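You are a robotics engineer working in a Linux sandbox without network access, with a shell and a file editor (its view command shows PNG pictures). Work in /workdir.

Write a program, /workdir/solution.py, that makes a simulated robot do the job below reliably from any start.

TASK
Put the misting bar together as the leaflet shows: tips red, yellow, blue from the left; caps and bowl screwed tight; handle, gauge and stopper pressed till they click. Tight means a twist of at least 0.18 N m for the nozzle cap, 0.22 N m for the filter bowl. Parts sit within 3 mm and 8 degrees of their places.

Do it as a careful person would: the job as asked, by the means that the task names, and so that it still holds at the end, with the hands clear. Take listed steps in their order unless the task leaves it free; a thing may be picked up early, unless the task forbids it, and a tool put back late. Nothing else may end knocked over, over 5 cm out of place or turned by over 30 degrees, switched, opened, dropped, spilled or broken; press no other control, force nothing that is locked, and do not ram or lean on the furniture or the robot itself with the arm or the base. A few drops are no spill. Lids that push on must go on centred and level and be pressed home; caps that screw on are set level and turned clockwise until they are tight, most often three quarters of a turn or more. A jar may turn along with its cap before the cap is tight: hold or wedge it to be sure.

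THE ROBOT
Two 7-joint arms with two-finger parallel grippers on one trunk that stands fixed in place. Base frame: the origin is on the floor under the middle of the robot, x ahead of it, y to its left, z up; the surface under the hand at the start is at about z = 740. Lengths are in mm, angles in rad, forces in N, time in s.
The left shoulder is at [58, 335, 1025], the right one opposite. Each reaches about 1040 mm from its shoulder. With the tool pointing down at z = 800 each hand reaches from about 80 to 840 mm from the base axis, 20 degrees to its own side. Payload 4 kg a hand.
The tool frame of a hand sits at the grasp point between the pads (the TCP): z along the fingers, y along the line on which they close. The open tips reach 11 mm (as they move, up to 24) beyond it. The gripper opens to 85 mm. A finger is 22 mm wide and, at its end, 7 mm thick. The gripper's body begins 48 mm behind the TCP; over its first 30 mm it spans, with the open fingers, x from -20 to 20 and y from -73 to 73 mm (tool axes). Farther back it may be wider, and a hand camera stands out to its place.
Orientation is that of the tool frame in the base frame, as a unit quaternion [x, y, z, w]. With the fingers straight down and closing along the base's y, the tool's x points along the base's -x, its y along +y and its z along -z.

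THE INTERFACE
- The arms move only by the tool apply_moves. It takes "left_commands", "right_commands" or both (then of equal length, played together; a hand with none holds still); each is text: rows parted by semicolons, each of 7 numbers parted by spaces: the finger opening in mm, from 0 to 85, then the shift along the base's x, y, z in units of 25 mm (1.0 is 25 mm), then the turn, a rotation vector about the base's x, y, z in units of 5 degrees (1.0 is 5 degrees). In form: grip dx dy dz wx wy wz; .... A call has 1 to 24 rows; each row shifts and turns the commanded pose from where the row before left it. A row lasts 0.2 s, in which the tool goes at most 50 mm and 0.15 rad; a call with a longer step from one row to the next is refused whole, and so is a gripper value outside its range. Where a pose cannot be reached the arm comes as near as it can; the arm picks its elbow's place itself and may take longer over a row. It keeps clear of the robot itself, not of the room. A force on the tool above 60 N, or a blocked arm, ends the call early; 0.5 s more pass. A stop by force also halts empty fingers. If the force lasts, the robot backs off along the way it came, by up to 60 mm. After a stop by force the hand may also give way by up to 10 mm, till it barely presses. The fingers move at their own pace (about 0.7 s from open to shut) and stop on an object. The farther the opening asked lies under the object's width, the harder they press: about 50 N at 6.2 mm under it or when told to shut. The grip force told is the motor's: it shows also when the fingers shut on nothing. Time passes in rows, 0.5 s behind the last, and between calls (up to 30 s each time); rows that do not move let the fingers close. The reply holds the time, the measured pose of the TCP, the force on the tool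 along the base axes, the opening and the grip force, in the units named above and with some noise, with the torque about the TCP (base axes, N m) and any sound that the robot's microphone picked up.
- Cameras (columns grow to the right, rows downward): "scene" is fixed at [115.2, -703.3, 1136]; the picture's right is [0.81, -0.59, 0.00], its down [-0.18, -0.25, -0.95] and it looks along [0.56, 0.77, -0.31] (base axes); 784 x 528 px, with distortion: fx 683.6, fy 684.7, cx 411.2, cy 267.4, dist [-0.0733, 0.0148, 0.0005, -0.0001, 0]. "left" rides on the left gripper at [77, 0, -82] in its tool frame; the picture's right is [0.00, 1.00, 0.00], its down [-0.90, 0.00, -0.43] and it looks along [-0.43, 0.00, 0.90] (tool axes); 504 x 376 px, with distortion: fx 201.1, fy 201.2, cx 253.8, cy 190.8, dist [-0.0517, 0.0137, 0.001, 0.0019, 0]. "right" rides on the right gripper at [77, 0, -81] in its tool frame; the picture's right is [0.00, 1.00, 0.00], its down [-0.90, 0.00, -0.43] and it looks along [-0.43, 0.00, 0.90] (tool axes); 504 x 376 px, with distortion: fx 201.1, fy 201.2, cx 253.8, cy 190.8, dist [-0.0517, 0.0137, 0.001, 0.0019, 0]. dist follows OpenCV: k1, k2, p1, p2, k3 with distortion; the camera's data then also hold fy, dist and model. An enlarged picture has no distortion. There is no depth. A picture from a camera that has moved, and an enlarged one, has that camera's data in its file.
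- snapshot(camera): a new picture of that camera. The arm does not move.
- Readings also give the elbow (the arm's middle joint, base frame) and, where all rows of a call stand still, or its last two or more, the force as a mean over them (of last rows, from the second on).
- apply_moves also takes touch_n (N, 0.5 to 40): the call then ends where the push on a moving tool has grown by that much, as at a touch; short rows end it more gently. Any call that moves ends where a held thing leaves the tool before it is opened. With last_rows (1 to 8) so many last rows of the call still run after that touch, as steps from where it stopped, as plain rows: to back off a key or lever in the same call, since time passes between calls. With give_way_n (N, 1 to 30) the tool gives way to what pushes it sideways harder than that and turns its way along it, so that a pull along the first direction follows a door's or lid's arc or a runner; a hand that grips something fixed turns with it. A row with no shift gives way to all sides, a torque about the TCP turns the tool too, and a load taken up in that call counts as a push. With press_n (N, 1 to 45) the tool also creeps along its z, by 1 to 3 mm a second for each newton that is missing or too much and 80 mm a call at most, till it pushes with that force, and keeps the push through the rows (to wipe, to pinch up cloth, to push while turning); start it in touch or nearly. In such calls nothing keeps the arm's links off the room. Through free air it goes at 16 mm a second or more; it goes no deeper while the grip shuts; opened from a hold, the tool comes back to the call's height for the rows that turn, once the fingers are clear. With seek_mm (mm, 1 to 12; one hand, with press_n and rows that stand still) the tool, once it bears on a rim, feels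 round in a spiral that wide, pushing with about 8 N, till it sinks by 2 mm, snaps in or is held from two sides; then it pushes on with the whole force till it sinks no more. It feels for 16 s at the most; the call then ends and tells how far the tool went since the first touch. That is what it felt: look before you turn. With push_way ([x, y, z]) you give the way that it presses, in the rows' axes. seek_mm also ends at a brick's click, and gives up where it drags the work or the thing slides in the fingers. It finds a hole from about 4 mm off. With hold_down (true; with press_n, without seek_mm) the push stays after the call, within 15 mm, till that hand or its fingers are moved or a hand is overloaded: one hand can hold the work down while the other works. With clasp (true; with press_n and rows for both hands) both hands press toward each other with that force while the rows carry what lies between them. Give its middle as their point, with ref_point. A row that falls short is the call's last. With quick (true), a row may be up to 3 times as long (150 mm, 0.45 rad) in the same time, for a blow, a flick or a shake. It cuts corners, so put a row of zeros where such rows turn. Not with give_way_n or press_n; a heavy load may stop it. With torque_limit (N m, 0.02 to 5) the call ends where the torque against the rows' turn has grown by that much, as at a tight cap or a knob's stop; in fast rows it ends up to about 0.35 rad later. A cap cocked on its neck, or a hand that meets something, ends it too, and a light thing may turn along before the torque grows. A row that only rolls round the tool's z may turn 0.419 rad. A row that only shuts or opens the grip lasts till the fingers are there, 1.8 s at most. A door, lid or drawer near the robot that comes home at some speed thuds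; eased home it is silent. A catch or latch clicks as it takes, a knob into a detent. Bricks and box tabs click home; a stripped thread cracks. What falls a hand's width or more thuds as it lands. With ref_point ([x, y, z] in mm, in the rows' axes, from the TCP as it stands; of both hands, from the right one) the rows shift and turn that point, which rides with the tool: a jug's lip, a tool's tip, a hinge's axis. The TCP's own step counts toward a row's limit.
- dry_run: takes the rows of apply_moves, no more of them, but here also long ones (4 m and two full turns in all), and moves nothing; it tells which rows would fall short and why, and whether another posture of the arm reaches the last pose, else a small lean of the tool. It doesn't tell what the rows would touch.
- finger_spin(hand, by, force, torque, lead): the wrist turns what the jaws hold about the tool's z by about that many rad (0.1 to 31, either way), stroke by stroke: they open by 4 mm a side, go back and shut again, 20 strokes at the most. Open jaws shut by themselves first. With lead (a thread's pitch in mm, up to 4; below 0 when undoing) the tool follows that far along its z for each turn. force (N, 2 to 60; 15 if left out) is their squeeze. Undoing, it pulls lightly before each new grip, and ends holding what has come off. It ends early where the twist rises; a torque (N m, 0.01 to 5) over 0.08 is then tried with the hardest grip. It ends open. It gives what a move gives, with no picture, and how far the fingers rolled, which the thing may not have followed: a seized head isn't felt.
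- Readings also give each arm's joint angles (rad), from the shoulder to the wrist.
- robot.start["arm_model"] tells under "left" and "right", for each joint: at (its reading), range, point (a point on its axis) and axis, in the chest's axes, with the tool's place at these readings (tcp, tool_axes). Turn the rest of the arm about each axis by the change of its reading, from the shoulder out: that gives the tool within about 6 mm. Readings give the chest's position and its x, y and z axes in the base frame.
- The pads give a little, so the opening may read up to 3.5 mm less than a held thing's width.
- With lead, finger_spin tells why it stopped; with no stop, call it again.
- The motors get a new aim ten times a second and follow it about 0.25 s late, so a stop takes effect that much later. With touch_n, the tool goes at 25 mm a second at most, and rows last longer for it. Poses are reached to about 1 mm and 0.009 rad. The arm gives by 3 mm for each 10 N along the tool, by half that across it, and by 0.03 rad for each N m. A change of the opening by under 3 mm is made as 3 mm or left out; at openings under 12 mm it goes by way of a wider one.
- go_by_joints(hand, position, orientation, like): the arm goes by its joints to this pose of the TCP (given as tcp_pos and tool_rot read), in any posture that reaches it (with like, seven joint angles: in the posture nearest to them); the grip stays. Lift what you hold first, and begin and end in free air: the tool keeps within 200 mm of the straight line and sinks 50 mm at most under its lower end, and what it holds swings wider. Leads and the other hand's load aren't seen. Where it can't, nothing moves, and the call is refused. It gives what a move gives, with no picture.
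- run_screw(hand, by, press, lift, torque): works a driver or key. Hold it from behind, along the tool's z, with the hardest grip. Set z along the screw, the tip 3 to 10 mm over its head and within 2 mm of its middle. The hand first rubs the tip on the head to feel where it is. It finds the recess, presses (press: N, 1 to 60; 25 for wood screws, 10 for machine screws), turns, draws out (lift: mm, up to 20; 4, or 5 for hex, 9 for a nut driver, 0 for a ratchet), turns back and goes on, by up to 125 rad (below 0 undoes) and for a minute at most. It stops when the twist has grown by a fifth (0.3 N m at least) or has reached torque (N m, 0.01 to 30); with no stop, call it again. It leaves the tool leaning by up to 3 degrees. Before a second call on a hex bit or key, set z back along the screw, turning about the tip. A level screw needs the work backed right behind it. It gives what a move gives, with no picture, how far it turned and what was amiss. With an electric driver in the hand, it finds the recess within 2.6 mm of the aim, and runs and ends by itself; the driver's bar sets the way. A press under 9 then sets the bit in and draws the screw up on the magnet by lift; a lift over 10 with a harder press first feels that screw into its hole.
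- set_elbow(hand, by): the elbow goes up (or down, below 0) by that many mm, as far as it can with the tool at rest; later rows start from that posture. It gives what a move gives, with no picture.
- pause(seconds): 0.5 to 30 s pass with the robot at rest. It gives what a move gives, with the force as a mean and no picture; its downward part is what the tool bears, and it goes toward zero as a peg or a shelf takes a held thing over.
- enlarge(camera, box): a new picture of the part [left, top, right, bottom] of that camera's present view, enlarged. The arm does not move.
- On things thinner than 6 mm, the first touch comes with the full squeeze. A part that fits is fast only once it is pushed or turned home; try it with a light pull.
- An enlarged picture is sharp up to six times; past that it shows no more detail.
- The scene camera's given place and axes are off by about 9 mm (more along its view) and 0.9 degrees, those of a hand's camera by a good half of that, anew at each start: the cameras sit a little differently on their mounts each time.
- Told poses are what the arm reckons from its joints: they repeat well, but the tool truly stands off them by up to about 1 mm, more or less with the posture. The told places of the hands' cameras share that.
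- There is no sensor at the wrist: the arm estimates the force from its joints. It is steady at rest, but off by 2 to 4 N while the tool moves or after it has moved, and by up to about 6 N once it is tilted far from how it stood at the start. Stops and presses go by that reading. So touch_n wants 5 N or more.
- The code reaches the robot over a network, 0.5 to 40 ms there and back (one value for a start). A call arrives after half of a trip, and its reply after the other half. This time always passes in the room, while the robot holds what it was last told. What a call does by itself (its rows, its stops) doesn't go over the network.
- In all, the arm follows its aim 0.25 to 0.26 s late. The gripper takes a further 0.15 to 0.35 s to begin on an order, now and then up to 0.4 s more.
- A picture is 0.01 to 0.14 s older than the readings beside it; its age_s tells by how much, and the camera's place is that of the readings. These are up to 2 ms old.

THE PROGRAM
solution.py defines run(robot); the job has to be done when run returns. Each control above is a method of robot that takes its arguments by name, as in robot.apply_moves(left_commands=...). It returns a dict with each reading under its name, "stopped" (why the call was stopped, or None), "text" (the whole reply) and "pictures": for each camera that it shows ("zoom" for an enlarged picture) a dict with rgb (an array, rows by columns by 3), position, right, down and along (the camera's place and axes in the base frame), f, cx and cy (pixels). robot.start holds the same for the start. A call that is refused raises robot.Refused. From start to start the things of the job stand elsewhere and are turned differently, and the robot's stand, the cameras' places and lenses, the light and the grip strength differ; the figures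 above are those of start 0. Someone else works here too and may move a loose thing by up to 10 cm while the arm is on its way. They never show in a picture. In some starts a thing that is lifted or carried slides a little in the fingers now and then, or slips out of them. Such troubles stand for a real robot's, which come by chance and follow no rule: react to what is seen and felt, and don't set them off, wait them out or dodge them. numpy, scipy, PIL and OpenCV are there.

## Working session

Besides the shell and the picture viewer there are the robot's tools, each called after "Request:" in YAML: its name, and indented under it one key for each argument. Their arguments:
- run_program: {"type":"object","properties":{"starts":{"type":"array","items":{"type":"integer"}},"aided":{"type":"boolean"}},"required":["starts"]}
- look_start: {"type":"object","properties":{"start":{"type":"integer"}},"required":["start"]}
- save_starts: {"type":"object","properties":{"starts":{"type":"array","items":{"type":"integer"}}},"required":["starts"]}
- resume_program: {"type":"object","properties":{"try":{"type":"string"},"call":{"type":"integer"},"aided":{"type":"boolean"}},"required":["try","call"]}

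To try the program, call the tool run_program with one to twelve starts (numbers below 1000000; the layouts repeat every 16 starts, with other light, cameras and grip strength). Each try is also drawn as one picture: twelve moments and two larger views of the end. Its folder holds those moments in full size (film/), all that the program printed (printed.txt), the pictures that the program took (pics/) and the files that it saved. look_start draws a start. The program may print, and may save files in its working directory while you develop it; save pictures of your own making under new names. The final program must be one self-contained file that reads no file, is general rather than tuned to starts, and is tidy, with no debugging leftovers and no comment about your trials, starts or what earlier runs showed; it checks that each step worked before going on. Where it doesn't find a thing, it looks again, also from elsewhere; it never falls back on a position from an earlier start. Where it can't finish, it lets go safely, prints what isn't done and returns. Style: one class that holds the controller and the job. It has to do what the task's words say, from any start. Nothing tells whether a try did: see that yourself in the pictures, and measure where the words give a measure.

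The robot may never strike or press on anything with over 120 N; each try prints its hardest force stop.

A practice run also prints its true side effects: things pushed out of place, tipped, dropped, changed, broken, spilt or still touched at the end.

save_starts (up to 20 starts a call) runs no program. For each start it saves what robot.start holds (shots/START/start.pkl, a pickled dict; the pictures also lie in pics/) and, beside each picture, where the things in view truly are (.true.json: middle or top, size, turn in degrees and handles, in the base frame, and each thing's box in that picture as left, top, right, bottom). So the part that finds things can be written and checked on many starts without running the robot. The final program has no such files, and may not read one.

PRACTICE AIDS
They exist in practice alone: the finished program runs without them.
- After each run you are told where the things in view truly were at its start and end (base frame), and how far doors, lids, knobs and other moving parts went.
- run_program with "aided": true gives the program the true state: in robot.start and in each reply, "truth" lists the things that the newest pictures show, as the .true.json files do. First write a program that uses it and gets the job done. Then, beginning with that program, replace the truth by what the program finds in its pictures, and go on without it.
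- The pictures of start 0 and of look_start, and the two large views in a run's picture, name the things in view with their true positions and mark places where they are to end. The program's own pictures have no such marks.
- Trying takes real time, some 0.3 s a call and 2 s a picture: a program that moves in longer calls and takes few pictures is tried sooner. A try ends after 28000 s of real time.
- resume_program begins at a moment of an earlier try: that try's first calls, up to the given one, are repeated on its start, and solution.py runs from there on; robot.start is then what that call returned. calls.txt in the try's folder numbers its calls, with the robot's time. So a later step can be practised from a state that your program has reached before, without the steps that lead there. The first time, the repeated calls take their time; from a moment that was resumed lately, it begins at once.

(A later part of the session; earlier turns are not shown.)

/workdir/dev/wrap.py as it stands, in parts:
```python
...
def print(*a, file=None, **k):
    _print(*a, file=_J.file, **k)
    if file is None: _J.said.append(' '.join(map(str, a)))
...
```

Request:
run_program:
  starts: [96000,97601,99202,100803,102404,104005,105606,107207,108808,110409]

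```text
start 96000: the program ran to its end; ended at 930 s after 628 calls; force stops 0; side effects: none; picture: runs/032_start96000/film.png
truly, at the start (base frame, mm): nozzle strainer middle [543.0, -130.0, 754.0], turned -3.0 degrees; nozzle strainer middle [856.0, -126.0, 754.0], turned 141.0 degrees; nozzle strainer middle [383.0, -138.0, 754.0], turned -40.0 degrees; red spray tip middle [645.0, -151.0, 752.0], turned -160.0 degrees; yellow spray tip middle [615.0, 6.0, 764.0], turned -42.0 degrees; blue spray tip middle [611.0, -242.0, 752.0], turned -110.0 degrees; sealing ring middle [706.0, 384.0, 776.0], turned -93.0 degrees; filter cartridge middle [441.0, 227.0, 769.0], turned 106.0 degrees; nozzle cap middle [434.0, -225.0, 752.0], turned 179.0 degrees; nozzle cap middle [667.0, -343.0, 752.0], turned -79.0 degrees; nozzle cap middle [485.0, 52.0, 752.0], turned -56.0 degrees; filter bowl middle [499.0, 581.0, 764.0], turned 80.0 degrees; valve handle middle [786.0, 223.0, 749.0], turned -148.0 degrees; pressure gauge middle [493.0, 350.0, 761.0], turned -75.0 degrees; drain stopper middle [495.0, 272.0, 747.0], turned -161.0 degrees; green spray tip middle [699.0, -103.0, 770.0], turned -88.0 degrees
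truly, at the end (base frame, mm): nozzle strainer middle [591.0, -9.0, 802.0], turned -4.0 degrees; nozzle strainer middle [589.0, 66.0, 802.0], turned -68.0 degrees; red spray tip middle [589.0, 66.0, 822.0], turned -62.0 degrees; yellow spray tip middle [591.0, -9.0, 822.0], turned -54.0 degrees; blue spray tip middle [594.0, -84.0, 822.0], turned -122.0 degrees; sealing ring middle [582.0, 281.0, 798.0], turned -144.0 degrees; filter cartridge middle [582.0, 281.0, 837.0], turned 137.0 degrees; nozzle cap middle [591.0, -9.0, 810.0], turned 148.0 degrees; nozzle cap middle [594.0, -84.0, 810.0], turned -96.0 degrees; nozzle cap middle [589.0, 66.0, 810.0], turned -73.0 degrees; filter bowl middle [582.0, 281.0, 838.0], turned -15.0 degrees; valve handle middle [584.0, 206.0, 804.0], turned -88.0 degrees; pressure gauge middle [587.0, 139.0, 809.0], turned -89.0 degrees; drain stopper middle [596.0, -145.0, 804.0], turned -138.0 degrees
stopper for drain: it lies otherwise than it seemed
The misting bar is complete.

start 97601: the program ran to its end; ended at 959 s after 631 calls; force stops 0; side effects: none; picture: runs/032_start97601/film.png
truly, at the start (base frame, mm): nozzle strainer middle [731.0, -88.0, 754.0], turned 29.0 degrees; nozzle strainer middle [827.0, 187.0, 754.0], turned 110.0 degrees; nozzle strainer middle [828.0, -26.0, 754.0], turned 21.0 degrees; red spray tip middle [658.0, -288.0, 748.0], turned 106.0 degrees; yellow spray tip middle [753.0, -136.0, 752.0], turned 116.0 degrees; blue spray tip middle [798.0, -373.0, 752.0], turned -105.0 degrees; sealing ring middle [722.0, 216.0, 776.0], turned -72.0 degrees; filter cartridge middle [500.0, 196.0, 769.0], turned -178.0 degrees; nozzle cap middle [536.0, -403.0, 752.0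], turned -51.0 degrees; nozzle cap middle [624.0, -338.0, 752.0], turned 11.0 degrees; nozzle cap middle [879.0, 4.0, 752.0], turned 9.0 degrees; filter bowl middle [764.0, 351.0, 764.0], turned 25.0 degrees; valve handle middle [543.0, -72.0, 749.0], turned -132.0 degrees; pressure gauge middle [486.0, 454.0, 761.0], turned -167.0 degrees; drain stopper middle [936.0, -91.0, 747.0], turned 58.0 degrees; green spray tip middle [809.0, -199.0, 770.0], turned -77.0 degrees
truly, at the end (base frame, mm): nozzle strainer middle [686.0, -129.0, 802.0], turned 80.0 degrees; nozzle strainer middle [703.0, -201.0, 802.0], turned 2.0 degrees; red spray tip middle [669.0, -54.0, 822.0], turned -58.0 degrees; yellow spray tip middle [686.0, -128.0, 822.0], turned 116.0 degrees; blue spray tip middle [703.0, -202.0, 822.0], turned -81.0 degrees; sealing ring middle [621.0, 154.0, 798.0], turned -59.0 degrees; filter cartridge middle [621.0, 154.0, 837.0], turned -165.0 degrees; nozzle cap middle [686.0, -128.0, 810.0], turned -72.0 degrees; nozzle cap middle [669.0, -55.0, 810.0], turned -8.0 degrees; nozzle cap middle [703.0, -201.0, 810.0], turned -20.0 degrees; filter bowl middle [621.0, 155.0, 838.0], turned -33.0 degrees; valve handle middle [638.0, 82.0, 804.0], turned -77.0 degrees; pressure gauge middle [653.0, 16.0, 809.0], turned -77.0 degrees; drain stopper middle [716.0, -261.0, 804.0], turned -151.0 degrees
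The misting bar is complete.

start 99202: the program ran to its end; ended at 905 s after 617 calls; force stops 0; side effects: none; picture: runs/032_start99202/film.png
truly, at the start (base frame, mm): nozzle strainer middle [440.0, -307.0, 754.0], turned -132.0 degrees; nozzle strainer middle [457.0, -539.0, 754.0], turned -168.0 degrees; nozzle strainer middle [772.0, -212.0, 754.0], turned 126.0 degrees; red spray tip middle [760.0, -424.0, 748.0], turned 82.0 degrees; yellow spray tip middle [765.0, -341.0, 752.0], turned -142.0 degrees; blue spray tip middle [665.0, -525.0, 752.0], turned 88.0 degrees; sealing ring middle [754.0, 4.0, 776.0], turned -91.0 degrees; filter cartridge middle [493.0, 52.0, 769.0], turned 114.0 degrees; nozzle cap middle [468.0, -199.0, 752.0], turned -59.0 degrees; nozzle cap middle [537.0, -427.0, 752.0], turned 3.0 degrees; nozzle cap middle [735.0, -506.0, 752.0], turned -162.0 degrees; filter bowl middle [541.0, 242.0, 764.0], turned 55.0 degrees; valve handle middle [648.0, -186.0, 749.0], turned 172.0 degrees; pressure gauge middle [662.0, -91.0, 761.0], turned 170.0 degrees; drain stopper middle [701.0, -238.0, 747.0], turned 136.0 degrees; green spray tip middle [632.0, -348.0, 770.0], turned -99.0 degrees
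truly, at the end (base frame, mm): nozzle strainer middle [567.0, -226.0, 802.0], turned -144.0 degrees; nozzle strainer middle [554.0, -300.0, 802.0], turned 127.0 degrees; red spray tip middle [580.0, -152.0, 822.0], turned -110.0 degrees; yellow spray tip middle [567.0, -226.0, 822.0], turned -133.0 degrees; blue spray tip middle [554.0, -300.0, 822.0], turned 114.0 degrees; sealing ring middle [618.0, 60.0, 798.0], turned -12.0 degrees; filter cartridge middle [617.0, 60.0, 837.0], turned 135.0 degrees; nozzle cap middle [567.0, -226.0, 810.0], turned -104.0 degrees; nozzle cap middle [580.0, -152.0, 810.0], turned 4.0 degrees; nozzle cap middle [554.0, -300.0, 810.0], turned -145.0 degrees; filter bowl middle [618.0, 60.0, 838.0], turned -10.0 degrees; valve handle middle [605.0, -14.0, 804.0], turned 79.0 degrees; pressure gauge middle [593.0, -80.0, 809.0], turned -100.0 degrees; drain stopper middle [544.0, -360.0, 804.0], turned -112.0 degrees; green spray tip middle [632.0, -348.0, 770.0], turned -99.0 degrees
The misting bar is complete.

start 100803: the program ran to its end; ended at 914 s after 635 calls; force stops 0; side effects: none; picture: runs/032_start100803/film.png
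truly, at the start (base frame, mm): nozzle strainer middle [489.0, -143.0, 754.0], turned -41.0 degrees; nozzle strainer middle [751.0, -10.0, 754.0], turned -52.0 degrees; nozzle strainer middle [571.0, -329.0, 754.0], turned -48.0 degrees; red spray tip middle [596.0, -268.0, 748.0], turned -163.0 degrees; yellow spray tip middle [719.0, -51.0, 752.0], turned -169.0 degrees; blue spray tip middle [808.0, -315.0, 752.0], turned 54.0 degrees; sealing ring middle [758.0, 280.0, 776.0], turned -92.0 degrees; filter cartridge middle [563.0, 254.0, 769.0], turned 30.0 degrees; nozzle cap middle [846.0, -150.0, 752.0], turned -127.0 degrees; nozzle cap middle [536.0, -246.0, 752.0], turned -161.0 degrees; nozzle cap middle [481.0, 53.0, 752.0], turned -99.0 degrees; filter bowl middle [488.0, 332.0, 764.0], turned 71.0 degrees; valve handle middle [524.0, 164.0, 749.0], turned 58.0 degrees; pressure gauge middle [768.0, 47.0, 761.0], turned 86.0 degrees; drain stopper middle [701.0, 70.0, 747.0], turned 29.0 degrees; green spray tip middle [709.0, -170.0, 770.0], turned -93.0 degrees
truly, at the end (base frame, mm): nozzle strainer middle [617.0, -84.0, 802.0], turned -58.0 degrees; nozzle strainer middle [615.0, -159.0, 802.0], turned -36.0 degrees; nozzle strainer middle [619.0, -8.0, 802.0], turned -38.0 degrees; red spray tip middle [619.0, -9.0, 822.0], turned 122.0 degrees; yellow spray tip middle [617.0, -84.0, 822.0], turned 162.0 degrees; blue spray tip middle [615.0, -158.0, 822.0], turned 74.0 degrees; sealing ring middle [625.0, 206.0, 798.0], turned -45.0 degrees; filter cartridge middle [626.0, 206.0, 837.0], turned 43.0 degrees; nozzle cap middle [615.0, -159.0, 810.0], turned -114.0 degrees; nozzle cap middle [619.0, -9.0, 810.0], turned 180.0 degrees; nozzle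 cap middle [617.0, -84.0, 810.0], turned -153.0 degrees; filter bowl middle [625.0, 206.0, 838.0], turned -2.0 degrees; valve handle middle [623.0, 131.0, 804.0], turned 88.0 degrees; pressure gauge middle [621.0, 64.0, 809.0], turned -90.0 degrees; drain stopper middle [613.0, -220.0, 804.0], turned 153.0 degrees
stopper for drain: it isn't where it was
The misting bar is complete.

start 102404: the program ran to its end; ended at 973 s after 703 calls; force stops 0; side effects: none; picture: runs/032_start102404/film.png
truly, at the start (base frame, mm): nozzle strainer middle [489.0, 84.0, 753.0], turned 162.0 degrees; nozzle strainer middle [483.0, -174.0, 754.0], turned -33.0 degrees; nozzle strainer middle [730.0, 170.0, 754.0], turned 150.0 degrees; red spray tip middle [690.0, -325.0, 752.0], turned -16.0 degrees; yellow spray tip middle [764.0, -120.0, 752.0], turned -172.0 degrees; blue spray tip middle [639.0, -360.0, 752.0], turned -102.0 degrees; sealing ring middle [637.0, 314.0, 776.0], turned -84.0 degrees; filter cartridge middle [520.0, 304.0, 769.0], turned 76.0 degrees; nozzle cap middle [350.0, -113.0, 752.0], turned -35.0 degrees; nozzle cap middle [289.0, -178.0, 752.0], turned 88.0 degrees; nozzle cap middle [459.0, -63.0, 752.0], turned -82.0 degrees; filter bowl middle [757.0, 406.0, 764.0], turned 146.0 degrees; valve handle middle [719.0, 304.0, 749.0], turned 10.0 degrees; pressure gauge middle [438.0, 64.0, 761.0], turned -161.0 degrees; drain stopper middle [442.0, 159.0, 747.0], turned 7.0 degrees; green spray tip middle [642.0, -166.0, 770.0], turned -90.0 degrees
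truly, at the end (base frame, mm): nozzle strainer middle [538.0, -70.0, 802.0], turned 176.0 degrees; nozzle strainer middle [536.0, 4.0, 802.0], turned -33.0 degrees; nozzle strainer middle [538.0, -145.0, 802.0], turned 138.0 degrees; red spray tip middle [536.0, 5.0, 822.0], turned 7.0 degrees; yellow spray tip middle [537.0, -71.0, 822.0], turned -154.0 degrees; blue spray tip middle [538.0, -145.0, 822.0], turned -82.0 degrees; sealing ring middle [536.0, 220.0, 798.0], turned -121.0 degrees; filter cartridge middle [536.0, 220.0, 837.0], turned 79.0 degrees; nozzle cap middle [537.0, 5.0, 810.0], turned -84.0 degrees; nozzle cap middle [537.0, -70.0, 810.0], turned 40.0 degrees; nozzle cap middle [538.0, -145.0, 810.0], turned -127.0 degrees; filter bowl middle [535.0, 220.0, 838.0], turned -1.0 degrees; valve handle middle [536.0, 145.0, 804.0], turned -88.0 degrees; pressure gauge middle [536.0, 78.0, 809.0], turned -89.0 degrees; drain stopper middle [538.0, -206.0, 804.0], turned -78.0 degrees
strainer for nozzle 2: it has swung in the fingers
strainer for nozzle 2: it isn't where it was
The misting bar is complete.

start 104005: the program ran to its end; ended at 949 s after 682 calls; force stops 0; side effects: none; picture: runs/032_start104005/film.png
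truly, at the start (base frame, mm): nozzle strainer middle [828.0, -152.0, 754.0], turned 24.0 degrees; nozzle strainer middle [493.0, 14.0, 754.0], turned -77.0 degrees; nozzle strainer middle [674.0, -273.0, 754.0], turned 127.0 degrees; red spray tip middle [693.0, -197.0, 752.0], turned 124.0 degrees; yellow spray tip middle [682.0, -63.0, 752.0], turned 93.0 degrees; blue spray tip middle [856.0, -215.0, 752.0], turned -146.0 degrees; sealing ring middle [729.0, 277.0, 776.0], turned -106.0 degrees; filter cartridge middle [471.0, 333.0, 769.0], turned 22.0 degrees; nozzle cap middle [771.0, -384.0, 752.0], turned 64.0 degrees; nozzle cap middle [566.0, -348.0, 752.0], turned -146.0 degrees; nozzle cap middle [624.0, -328.0, 752.0], turned 109.0 degrees; filter bowl middle [375.0, 186.0, 764.0], turned -141.0 degrees; valve handle middle [553.0, 352.0, 749.0], turned 127.0 degrees; pressure gauge middle [491.0, 136.0, 761.0], turned 152.0 degrees; drain stopper middle [809.0, 62.0, 747.0], turned -129.0 degrees; gauge holder middle [710.0, 211.0, 758.0], turned -106.0 degrees
truly, at the end (base frame, mm): red spray tip middle [598.0, -2.0, 822.0], turned 135.0 degrees; yellow spray tip middle [608.0, -77.0, 822.0], turned 88.0 degrees; blue spray tip middle [618.0, -152.0, 822.0], turned -132.0 degrees; sealing ring middle [568.0, 211.0, 798.0], turned -167.0 degrees; filter cartridge middle [568.0, 210.0, 837.0], turned 31.0 degrees; nozzle cap middle [618.0, -151.0, 810.0], turned 92.0 degrees; nozzle cap middle [608.0, -77.0, 810.0], turned -156.0 degrees; nozzle cap middle [598.0, -2.0, 810.0], turned 113.0 degrees; filter bowl middle [568.0, 211.0, 838.0], turned -172.0 degrees; valve handle middle [578.0, 136.0, 804.0], turned 98.0 degrees; pressure gauge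 middle [588.0, 70.0, 809.0], turned -82.0 degrees; drain stopper middle [626.0, -211.0, 804.0], turned -66.0 degrees
ring for filter: the fingers didn't get hold of it
The misting bar is complete.

start 105606: the program ran to its end; ended at 861 s after 610 calls; force stops 0; side effects: none; picture: runs/032_start105606/film.png
truly, at the start (base frame, mm): nozzle strainer middle [739.0, -324.0, 754.0], turned -126.0 degrees; nozzle strainer middle [534.0, -104.0, 754.0], turned 20.0 degrees; nozzle strainer middle [760.0, 35.0, 754.0], turned 78.0 degrees; red spray tip middle [804.0, -251.0, 770.0], turned -78.0 degrees; yellow spray tip middle [666.0, -193.0, 764.0], turned -99.0 degrees; blue spray tip middle [793.0, -398.0, 752.0], turned 96.0 degrees; sealing ring middle [697.0, 253.0, 776.0], turned -78.0 degrees; filter cartridge middle [404.0, 76.0, 769.0], turned 162.0 degrees; nozzle cap middle [712.0, -429.0, 752.0], turned 112.0 degrees; nozzle cap middle [544.0, -245.0, 752.0], turned 76.0 degrees; nozzle cap middle [556.0, -348.0, 752.0], turned -101.0 degrees; filter bowl middle [614.0, 480.0, 764.0], turned -99.0 degrees; valve handle middle [459.0, -90.0, 749.0], turned 145.0 degrees; pressure gauge middle [533.0, 284.0, 761.0], turned 121.0 degrees; drain stopper middle [663.0, 325.0, 747.0], turned 3.0 degrees; gauge holder middle [712.0, 187.0, 758.0], turned -78.0 degrees
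truly, at the end (base frame, mm): nozzle strainer middle [632.0, -118.0, 802.0], turned -109.0 degrees; nozzle strainer middle [623.0, -44.0, 802.0], turned 10.0 degrees; nozzle strainer middle [642.0, -193.0, 802.0], turned 84.0 degrees; red spray tip middle [624.0, -44.0, 822.0], turned -47.0 degrees; yellow spray tip middle [632.0, -118.0, 822.0], turned -110.0 degrees; blue spray tip middle [642.0, -193.0, 822.0], turned 121.0 degrees; sealing ring middle [598.0, 170.0, 798.0], turned -115.0 degrees; filter cartridge middle [598.0, 170.0, 837.0], turned -161.0 degrees; nozzle cap middle [624.0, -44.0, 810.0], turned 133.0 degrees; nozzle cap middle [641.0, -193.0, 810.0], turned 51.0 degrees; nozzle cap middle [633.0, -118.0, 810.0], turned -110.0 degrees; filter bowl middle [599.0, 170.0, 838.0], turned -10.0 degrees; valve handle middle [607.0, 95.0, 804.0], turned 97.0 degrees; pressure gauge middle [615.0, 29.0, 809.0], turned -83.0 degrees; drain stopper middle [648.0, -253.0, 804.0], turned 158.0 degrees
ring for filter: the fingers didn't get hold of it
The misting bar is complete.

start 107207: the program ran to its end; ended at 908 s after 634 calls; force stops 0; side effects: none; picture: runs/032_start107207/film.png
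truly, at the start (base frame, mm): nozzle strainer middle [481.0, -168.0, 754.0], turned 133.0 degrees; nozzle strainer middle [776.0, -134.0, 754.0], turned 10.0 degrees; nozzle strainer middle [652.0, -160.0, 754.0], turned -41.0 degrees; red spray tip middle [677.0, -322.0, 752.0], turned -8.0 degrees; yellow spray tip middle [760.0, -178.0, 752.0], turned -115.0 degrees; blue spray tip middle [582.0, -401.0, 752.0], turned -90.0 degrees; sealing ring middle [703.0, 148.0, 776.0], turned -85.0 degrees; filter cartridge middle [369.0, 254.0, 769.0], turned 44.0 degrees; nozzle cap middle [380.0, -364.0, 752.0], turned 37.0 degrees; nozzle cap middle [496.0, -353.0, 752.0], turned 122.0 degrees; nozzle cap middle [671.0, -490.0, 752.0], turned -44.0 degrees; filter bowl middle [429.0, 53.0, 764.0], turned 23.0 degrees; valve handle middle [563.0, 259.0, 749.0], turned 55.0 degrees; pressure gauge middle [792.0, -26.0, 761.0], turned 121.0 degrees; drain stopper middle [506.0, -252.0, 747.0], turned 156.0 degrees; green spray tip middle [718.0, -283.0, 770.0], turned -85.0 degrees
truly, at the end (base frame, mm): nozzle strainer middle [605.0, -196.0, 802.0], turned 107.0 degrees; nozzle strainer middle [599.0, -121.0, 802.0], turned -38.0 degrees; red spray tip middle [598.0, -121.0, 822.0], turned -1.0 degrees; yellow spray tip middle [605.0, -196.0, 822.0], turned -125.0 degrees; blue spray tip middle [612.0, -271.0, 822.0], turned -122.0 degrees; sealing ring middle [579.0, 92.0, 798.0], turned -62.0 degrees; filter cartridge middle [578.0, 93.0, 837.0], turned 48.0 degrees; nozzle cap middle [612.0, -271.0, 810.0], turned 23.0 degrees; nozzle cap middle [598.0, -122.0, 810.0], turned 111.0 degrees; nozzle cap middle [605.0, -196.0, 810.0], turned -26.0 degrees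; filter bowl middle [579.0, 92.0, 838.0], turned -25.0 degrees; valve handle middle [585.0, 18.0, 804.0], turned 96.0 degrees; pressure gauge middle [592.0, -49.0, 809.0], turned -84.0 degrees; drain stopper middle [618.0, -332.0, 804.0], turned -119.0 degrees
cap for nozzle 3: it isn't where it was
The misting bar is complete.

start 108808: the program ran to its end; ended at 932 s after 660 calls; force stops 0; side effects: none; picture: runs/032_start108808/film.png
truly, at the start (base frame, mm): nozzle strainer middle [487.0, -7.0, 754.0], turned 158.0 degrees; nozzle strainer middle [795.0, -321.0, 754.0], turned -151.0 degrees; nozzle strainer middle [471.0, -58.0, 754.0], turned 88.0 degrees; red spray tip middle [564.0, -290.0, 752.0], turned 76.0 degrees; yellow spray tip middle [620.0, -130.0, 750.0], turned 122.0 degrees; blue spray tip middle [621.0, -363.0, 748.0], turned 145.0 degrees; sealing ring middle [709.0, 287.0, 776.0], turned -92.0 degrees; filter cartridge middle [787.0, 121.0, 769.0], turned -111.0 degrees; nozzle cap middle [679.0, -54.0, 752.0], turned 165.0 degrees; nozzle cap middle [491.0, -442.0, 752.0], turned -3.0 degrees; nozzle cap middle [622.0, -416.0, 752.0], turned -7.0 degrees; filter bowl middle [367.0, 254.0, 764.0], turned 166.0 degrees; valve handle middle [693.0, 66.0, 749.0], turned 135.0 degrees; pressure gauge middle [434.0, 20.0, 761.0], turned -118.0 degrees; drain stopper middle [475.0, 158.0, 747.0], turned -38.0 degrees; green spray tip middle [661.0, -210.0, 770.0], turned -95.0 degrees
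truly, at the end (base frame, mm): nozzle strainer middle [572.0, -30.0, 802.0], turned 137.0 degrees; nozzle strainer middle [560.0, -180.0, 802.0], turned -127.0 degrees; nozzle strainer middle [566.0, -105.0, 802.0], turned 62.0 degrees; red spray tip middle [572.0, -30.0, 822.0], turned 77.0 degrees; yellow spray tip middle [565.0, -105.0, 822.0], turned 172.0 degrees; blue spray tip middle [559.0, -180.0, 822.0], turned 41.0 degrees; sealing ring middle [589.0, 184.0, 798.0], turned -140.0 degrees; filter cartridge middle [590.0, 185.0, 837.0], turned -131.0 degrees; nozzle cap middle [559.0, -179.0, 810.0], turned 145.0 degrees; nozzle cap middle [572.0, -30.0, 810.0], turned 16.0 degrees; nozzle cap middle [566.0, -105.0, 810.0], turned -5.0 degrees; filter bowl middle [589.0, 184.0, 838.0], turned -21.0 degrees; valve handle middle [583.0, 110.0, 804.0], turned 84.0 degrees; pressure gauge middle [578.0, 43.0, 809.0], turned -95.0 degrees; drain stopper middle [554.0, -240.0, 804.0], turned -82.0 degrees
blue tip for nozzle 3: the part slipped out of the fingers
The misting bar is complete.

start 110409: the program ran to its end; ended at 911 s after 615 calls; force stops 0; side effects: none; picture: runs/032_start110409/film.png
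truly, at the start (base frame, mm): nozzle strainer middle [618.0, -104.0, 754.0], turned 28.0 degrees; nozzle strainer middle [557.0, -22.0, 754.0], turned 96.0 degrees; nozzle strainer middle [870.0, 191.0, 754.0], turned -128.0 degrees; red spray tip middle [736.0, -99.0, 764.0], turned -147.0 degrees; yellow spray tip middle [818.0, 99.0, 752.0], turned 104.0 degrees; blue spray tip middle [756.0, -168.0, 752.0], turned 51.0 degrees; sealing ring middle [749.0, 393.0, 776.0], turned -69.0 degrees; filter cartridge middle [457.0, 190.0, 769.0], turned -111.0 degrees; nozzle cap middle [723.0, -273.0, 752.0], turned -94.0 degrees; nozzle cap middle [701.0, -185.0, 752.0], turned 47.0 degrees; nozzle cap middle [729.0, 96.0, 752.0], turned -53.0 degrees; filter bowl middle [484.0, 366.0, 764.0], turned 154.0 degrees; valve handle middle [827.0, 121.0, 749.0], turned -159.0 degrees; pressure gauge middle [653.0, 385.0, 761.0], turned -152.0 degrees; drain stopper middle [517.0, 163.0, 747.0], turned -1.0 degrees
truly, at the end (base frame, mm): nozzle strainer middle [675.0, 30.0, 802.0], turned 40.0 degrees; nozzle strainer middle [658.0, 104.0, 802.0], turned 111.0 degrees; nozzle strainer middle [692.0, -43.0, 802.0], turned -163.0 degrees; red spray tip middle [658.0, 104.0, 822.0], turned -127.0 degrees; yellow spray tip middle [675.0, 30.0, 822.0], turned 61.0 degrees; blue spray tip middle [692.0, -43.0, 822.0], turned 58.0 degrees; filter cartridge middle [611.0, 314.0, 837.0], turned -84.0 degrees; nozzle cap middle [675.0, 31.0, 810.0], turned -97.0 degrees; nozzle cap middle [658.0, 104.0, 810.0], turned 57.0 degrees; nozzle cap middle [691.0, -43.0, 810.0], turned -94.0 degrees; filter bowl middle [610.0, 313.0, 838.0], turned -2.0 degrees; valve handle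 middle [627.0, 240.0, 804.0], turned -77.0 degrees; pressure gauge middle [642.0, 175.0, 809.0], turned -76.0 degrees; drain stopper middle [705.0, -102.0, 804.0], turned -92.0 degrees
The misting bar is complete.
```

View /workdir/runs/032_start110409/film.png

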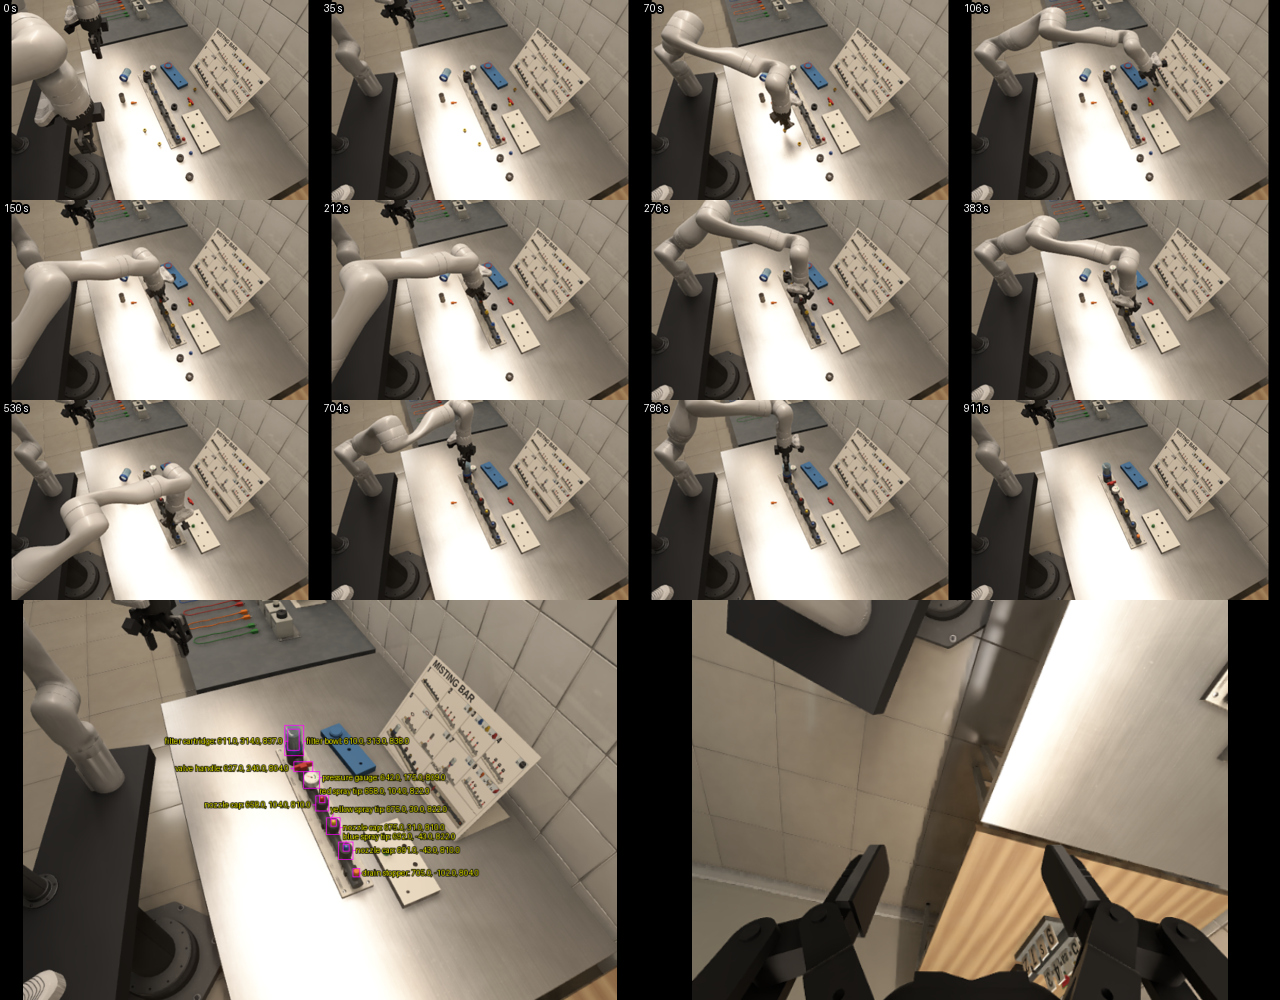

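```bash
cd /workdir && cp solution.py final_v3.py && cp -r src src_v3 && ls runs/032_start110409 runs/032_start110409/film | head -40; ls runs/032_start110409/pics | wc -l; ls runs/032_start110409/pics | tail -5; head -c 1500 runs/032_start110409/calls.txt; cat m2.py
```

```text
runs/032_start110409:
calls.txt
film
film.png
pics
printed.txt
solution.py

runs/032_start110409/film:
00_0s.png
01_35s.png
02_70s.png
03_106s.png
04_150s.png
05_212s.png
06_276s.png
07_383s.png
08_536s.png
09_704s.png
10_786s.png
11_911s.png
270
653_zoom.png
658_zoom.json
658_zoom.png
665_zoom.json
665_zoom.png
1 0.1 s dry_run
2 2.4 s apply_moves
3 2.5 s dry_run
4 4.8 s apply_moves
5 4.8 s dry_run
6 6.6 s apply_moves
7 6.6 s snapshot
8 6.6 s enlarge
9 6.7 s enlarge
10 6.7 s enlarge
11 6.7 s enlarge
12 6.8 s enlarge
13 6.8 s enlarge
14 6.9 s dry_run
15 9.1 s apply_moves
16 9.2 s snapshot
17 9.2 s enlarge
18 9.2 s enlarge
19 9.3 s enlarge
20 9.3 s enlarge
21 9.3 s enlarge
22 9.4 s enlarge
23 9.4 s dry_run
24 11.6 s apply_moves
25 11.6 s snapshot
26 11.6 s enlarge
27 11.7 s enlarge
28 11.7 s enlarge
29 11.7 s enlarge
30 11.8 s enlarge
31 11.8 s enlarge
32 11.9 s dry_run
33 14.2 s apply_moves
34 14.2 s dry_run
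35 16.0 s apply_moves
36 16.0 s snapshot
37 16.0 s enlarge
38 16.1 s enlarge
39 16.1 s enlarge
40 16.1 s enlarge
41 16.1 s enlarge
42 16.2 s enlarge
43 16.2 s dry_run
44 18.4 s apply_moves
45 18.4 s snapshot
46 18.4 s enlarge
47 18.4 s enlarge
48 18.5 s enlarge
49 18.5 s enlarge
50 18.6 s enlarge
51 18.6 s enlarge
52 18.6 s dry_run
53 20.8 s apply_moves
54 20.8 s snapshot
55 20.8 s enlarge
56 20.9 s enlarge
57 20.9 s enlarge
58 20.9 s enlarge
59 21.0 s enlarge
60 21.0 s enlarge
61 21.7 s dry_run
62 23.8 s apply_moves
63 23.8 s enlarge
64 23.8 s enlarge
65 23.9 s dry_run
66 27.0 s apply_moves
67 27.0 s enlarge
68 27.1 s enlarge
69 27.1 s dry_run
70 30.3 s apply_moves
71 30.3 s enlarge
72 30.3 s enlarge
73 30.4 s dry_run
74 35.3 s apply_moves
75 35.4 s dry_run
76 35.4 s dry_run
77 35.4 s dry_run
78 39.4 s apply_moves
79 39.4 s enlarge
80 39.4 s enlarge
81 39.5 s dry_run
82 42.6 s apimport sys,glob,cv2,numpy as np
run=sys.argv[1]; ims=[]
for n in sys.argv[2:]:
    f=glob.glob('runs/%s/pics/%03d_*.png'%(run,int(n)))
    if not f: continue
    im=cv2.resize(cv2.imread(f[0]),(420,313)); cv2.putText(im,n,(5,20),0,0.7,(0,255,255),2); ims.append(im)
while len(ims)%3: ims.append(np.zeros_like(ims[0]))
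cv2.imwrite('v/a.png',np.vstack([np.hstack(ims[i:i+3]) for i in range(0,len(ims),3)]))
```

```bash
cd /workdir && cat > m3.py <<'E'
import sys,glob,cv2,numpy as np
ims=[]
for a in sys.argv[1:]:
    run,i,j=a.split(':'); fs=sorted(glob.glob('runs/%s/pics/*.png'%run),key=lambda f:int(f.split('/')[-1].split('_')[0]))
    for f in fs:
        n=int(f.split('/')[-1].split('_')[0])
        if int(i)<=n<=int(j):
            im=cv2.resize(cv2.imread(f),(210,157),interpolation=cv2.INTER_AREA); cv2.putText(im,str(n),(5,15),0,0.5,(0,255,255),2); ims.append(im)
while len(ims)%7: ims.append(np.zeros_like(ims[0]))
cv2.imwrite('v/a.png',np.vstack([np.hstack(ims[i:i+7]) for i in range(0,len(ims),7)])); print(len(ims))
E
python3 m3.py 032_start110409:440:700 032_start104005:100:210
```

```text
63
```

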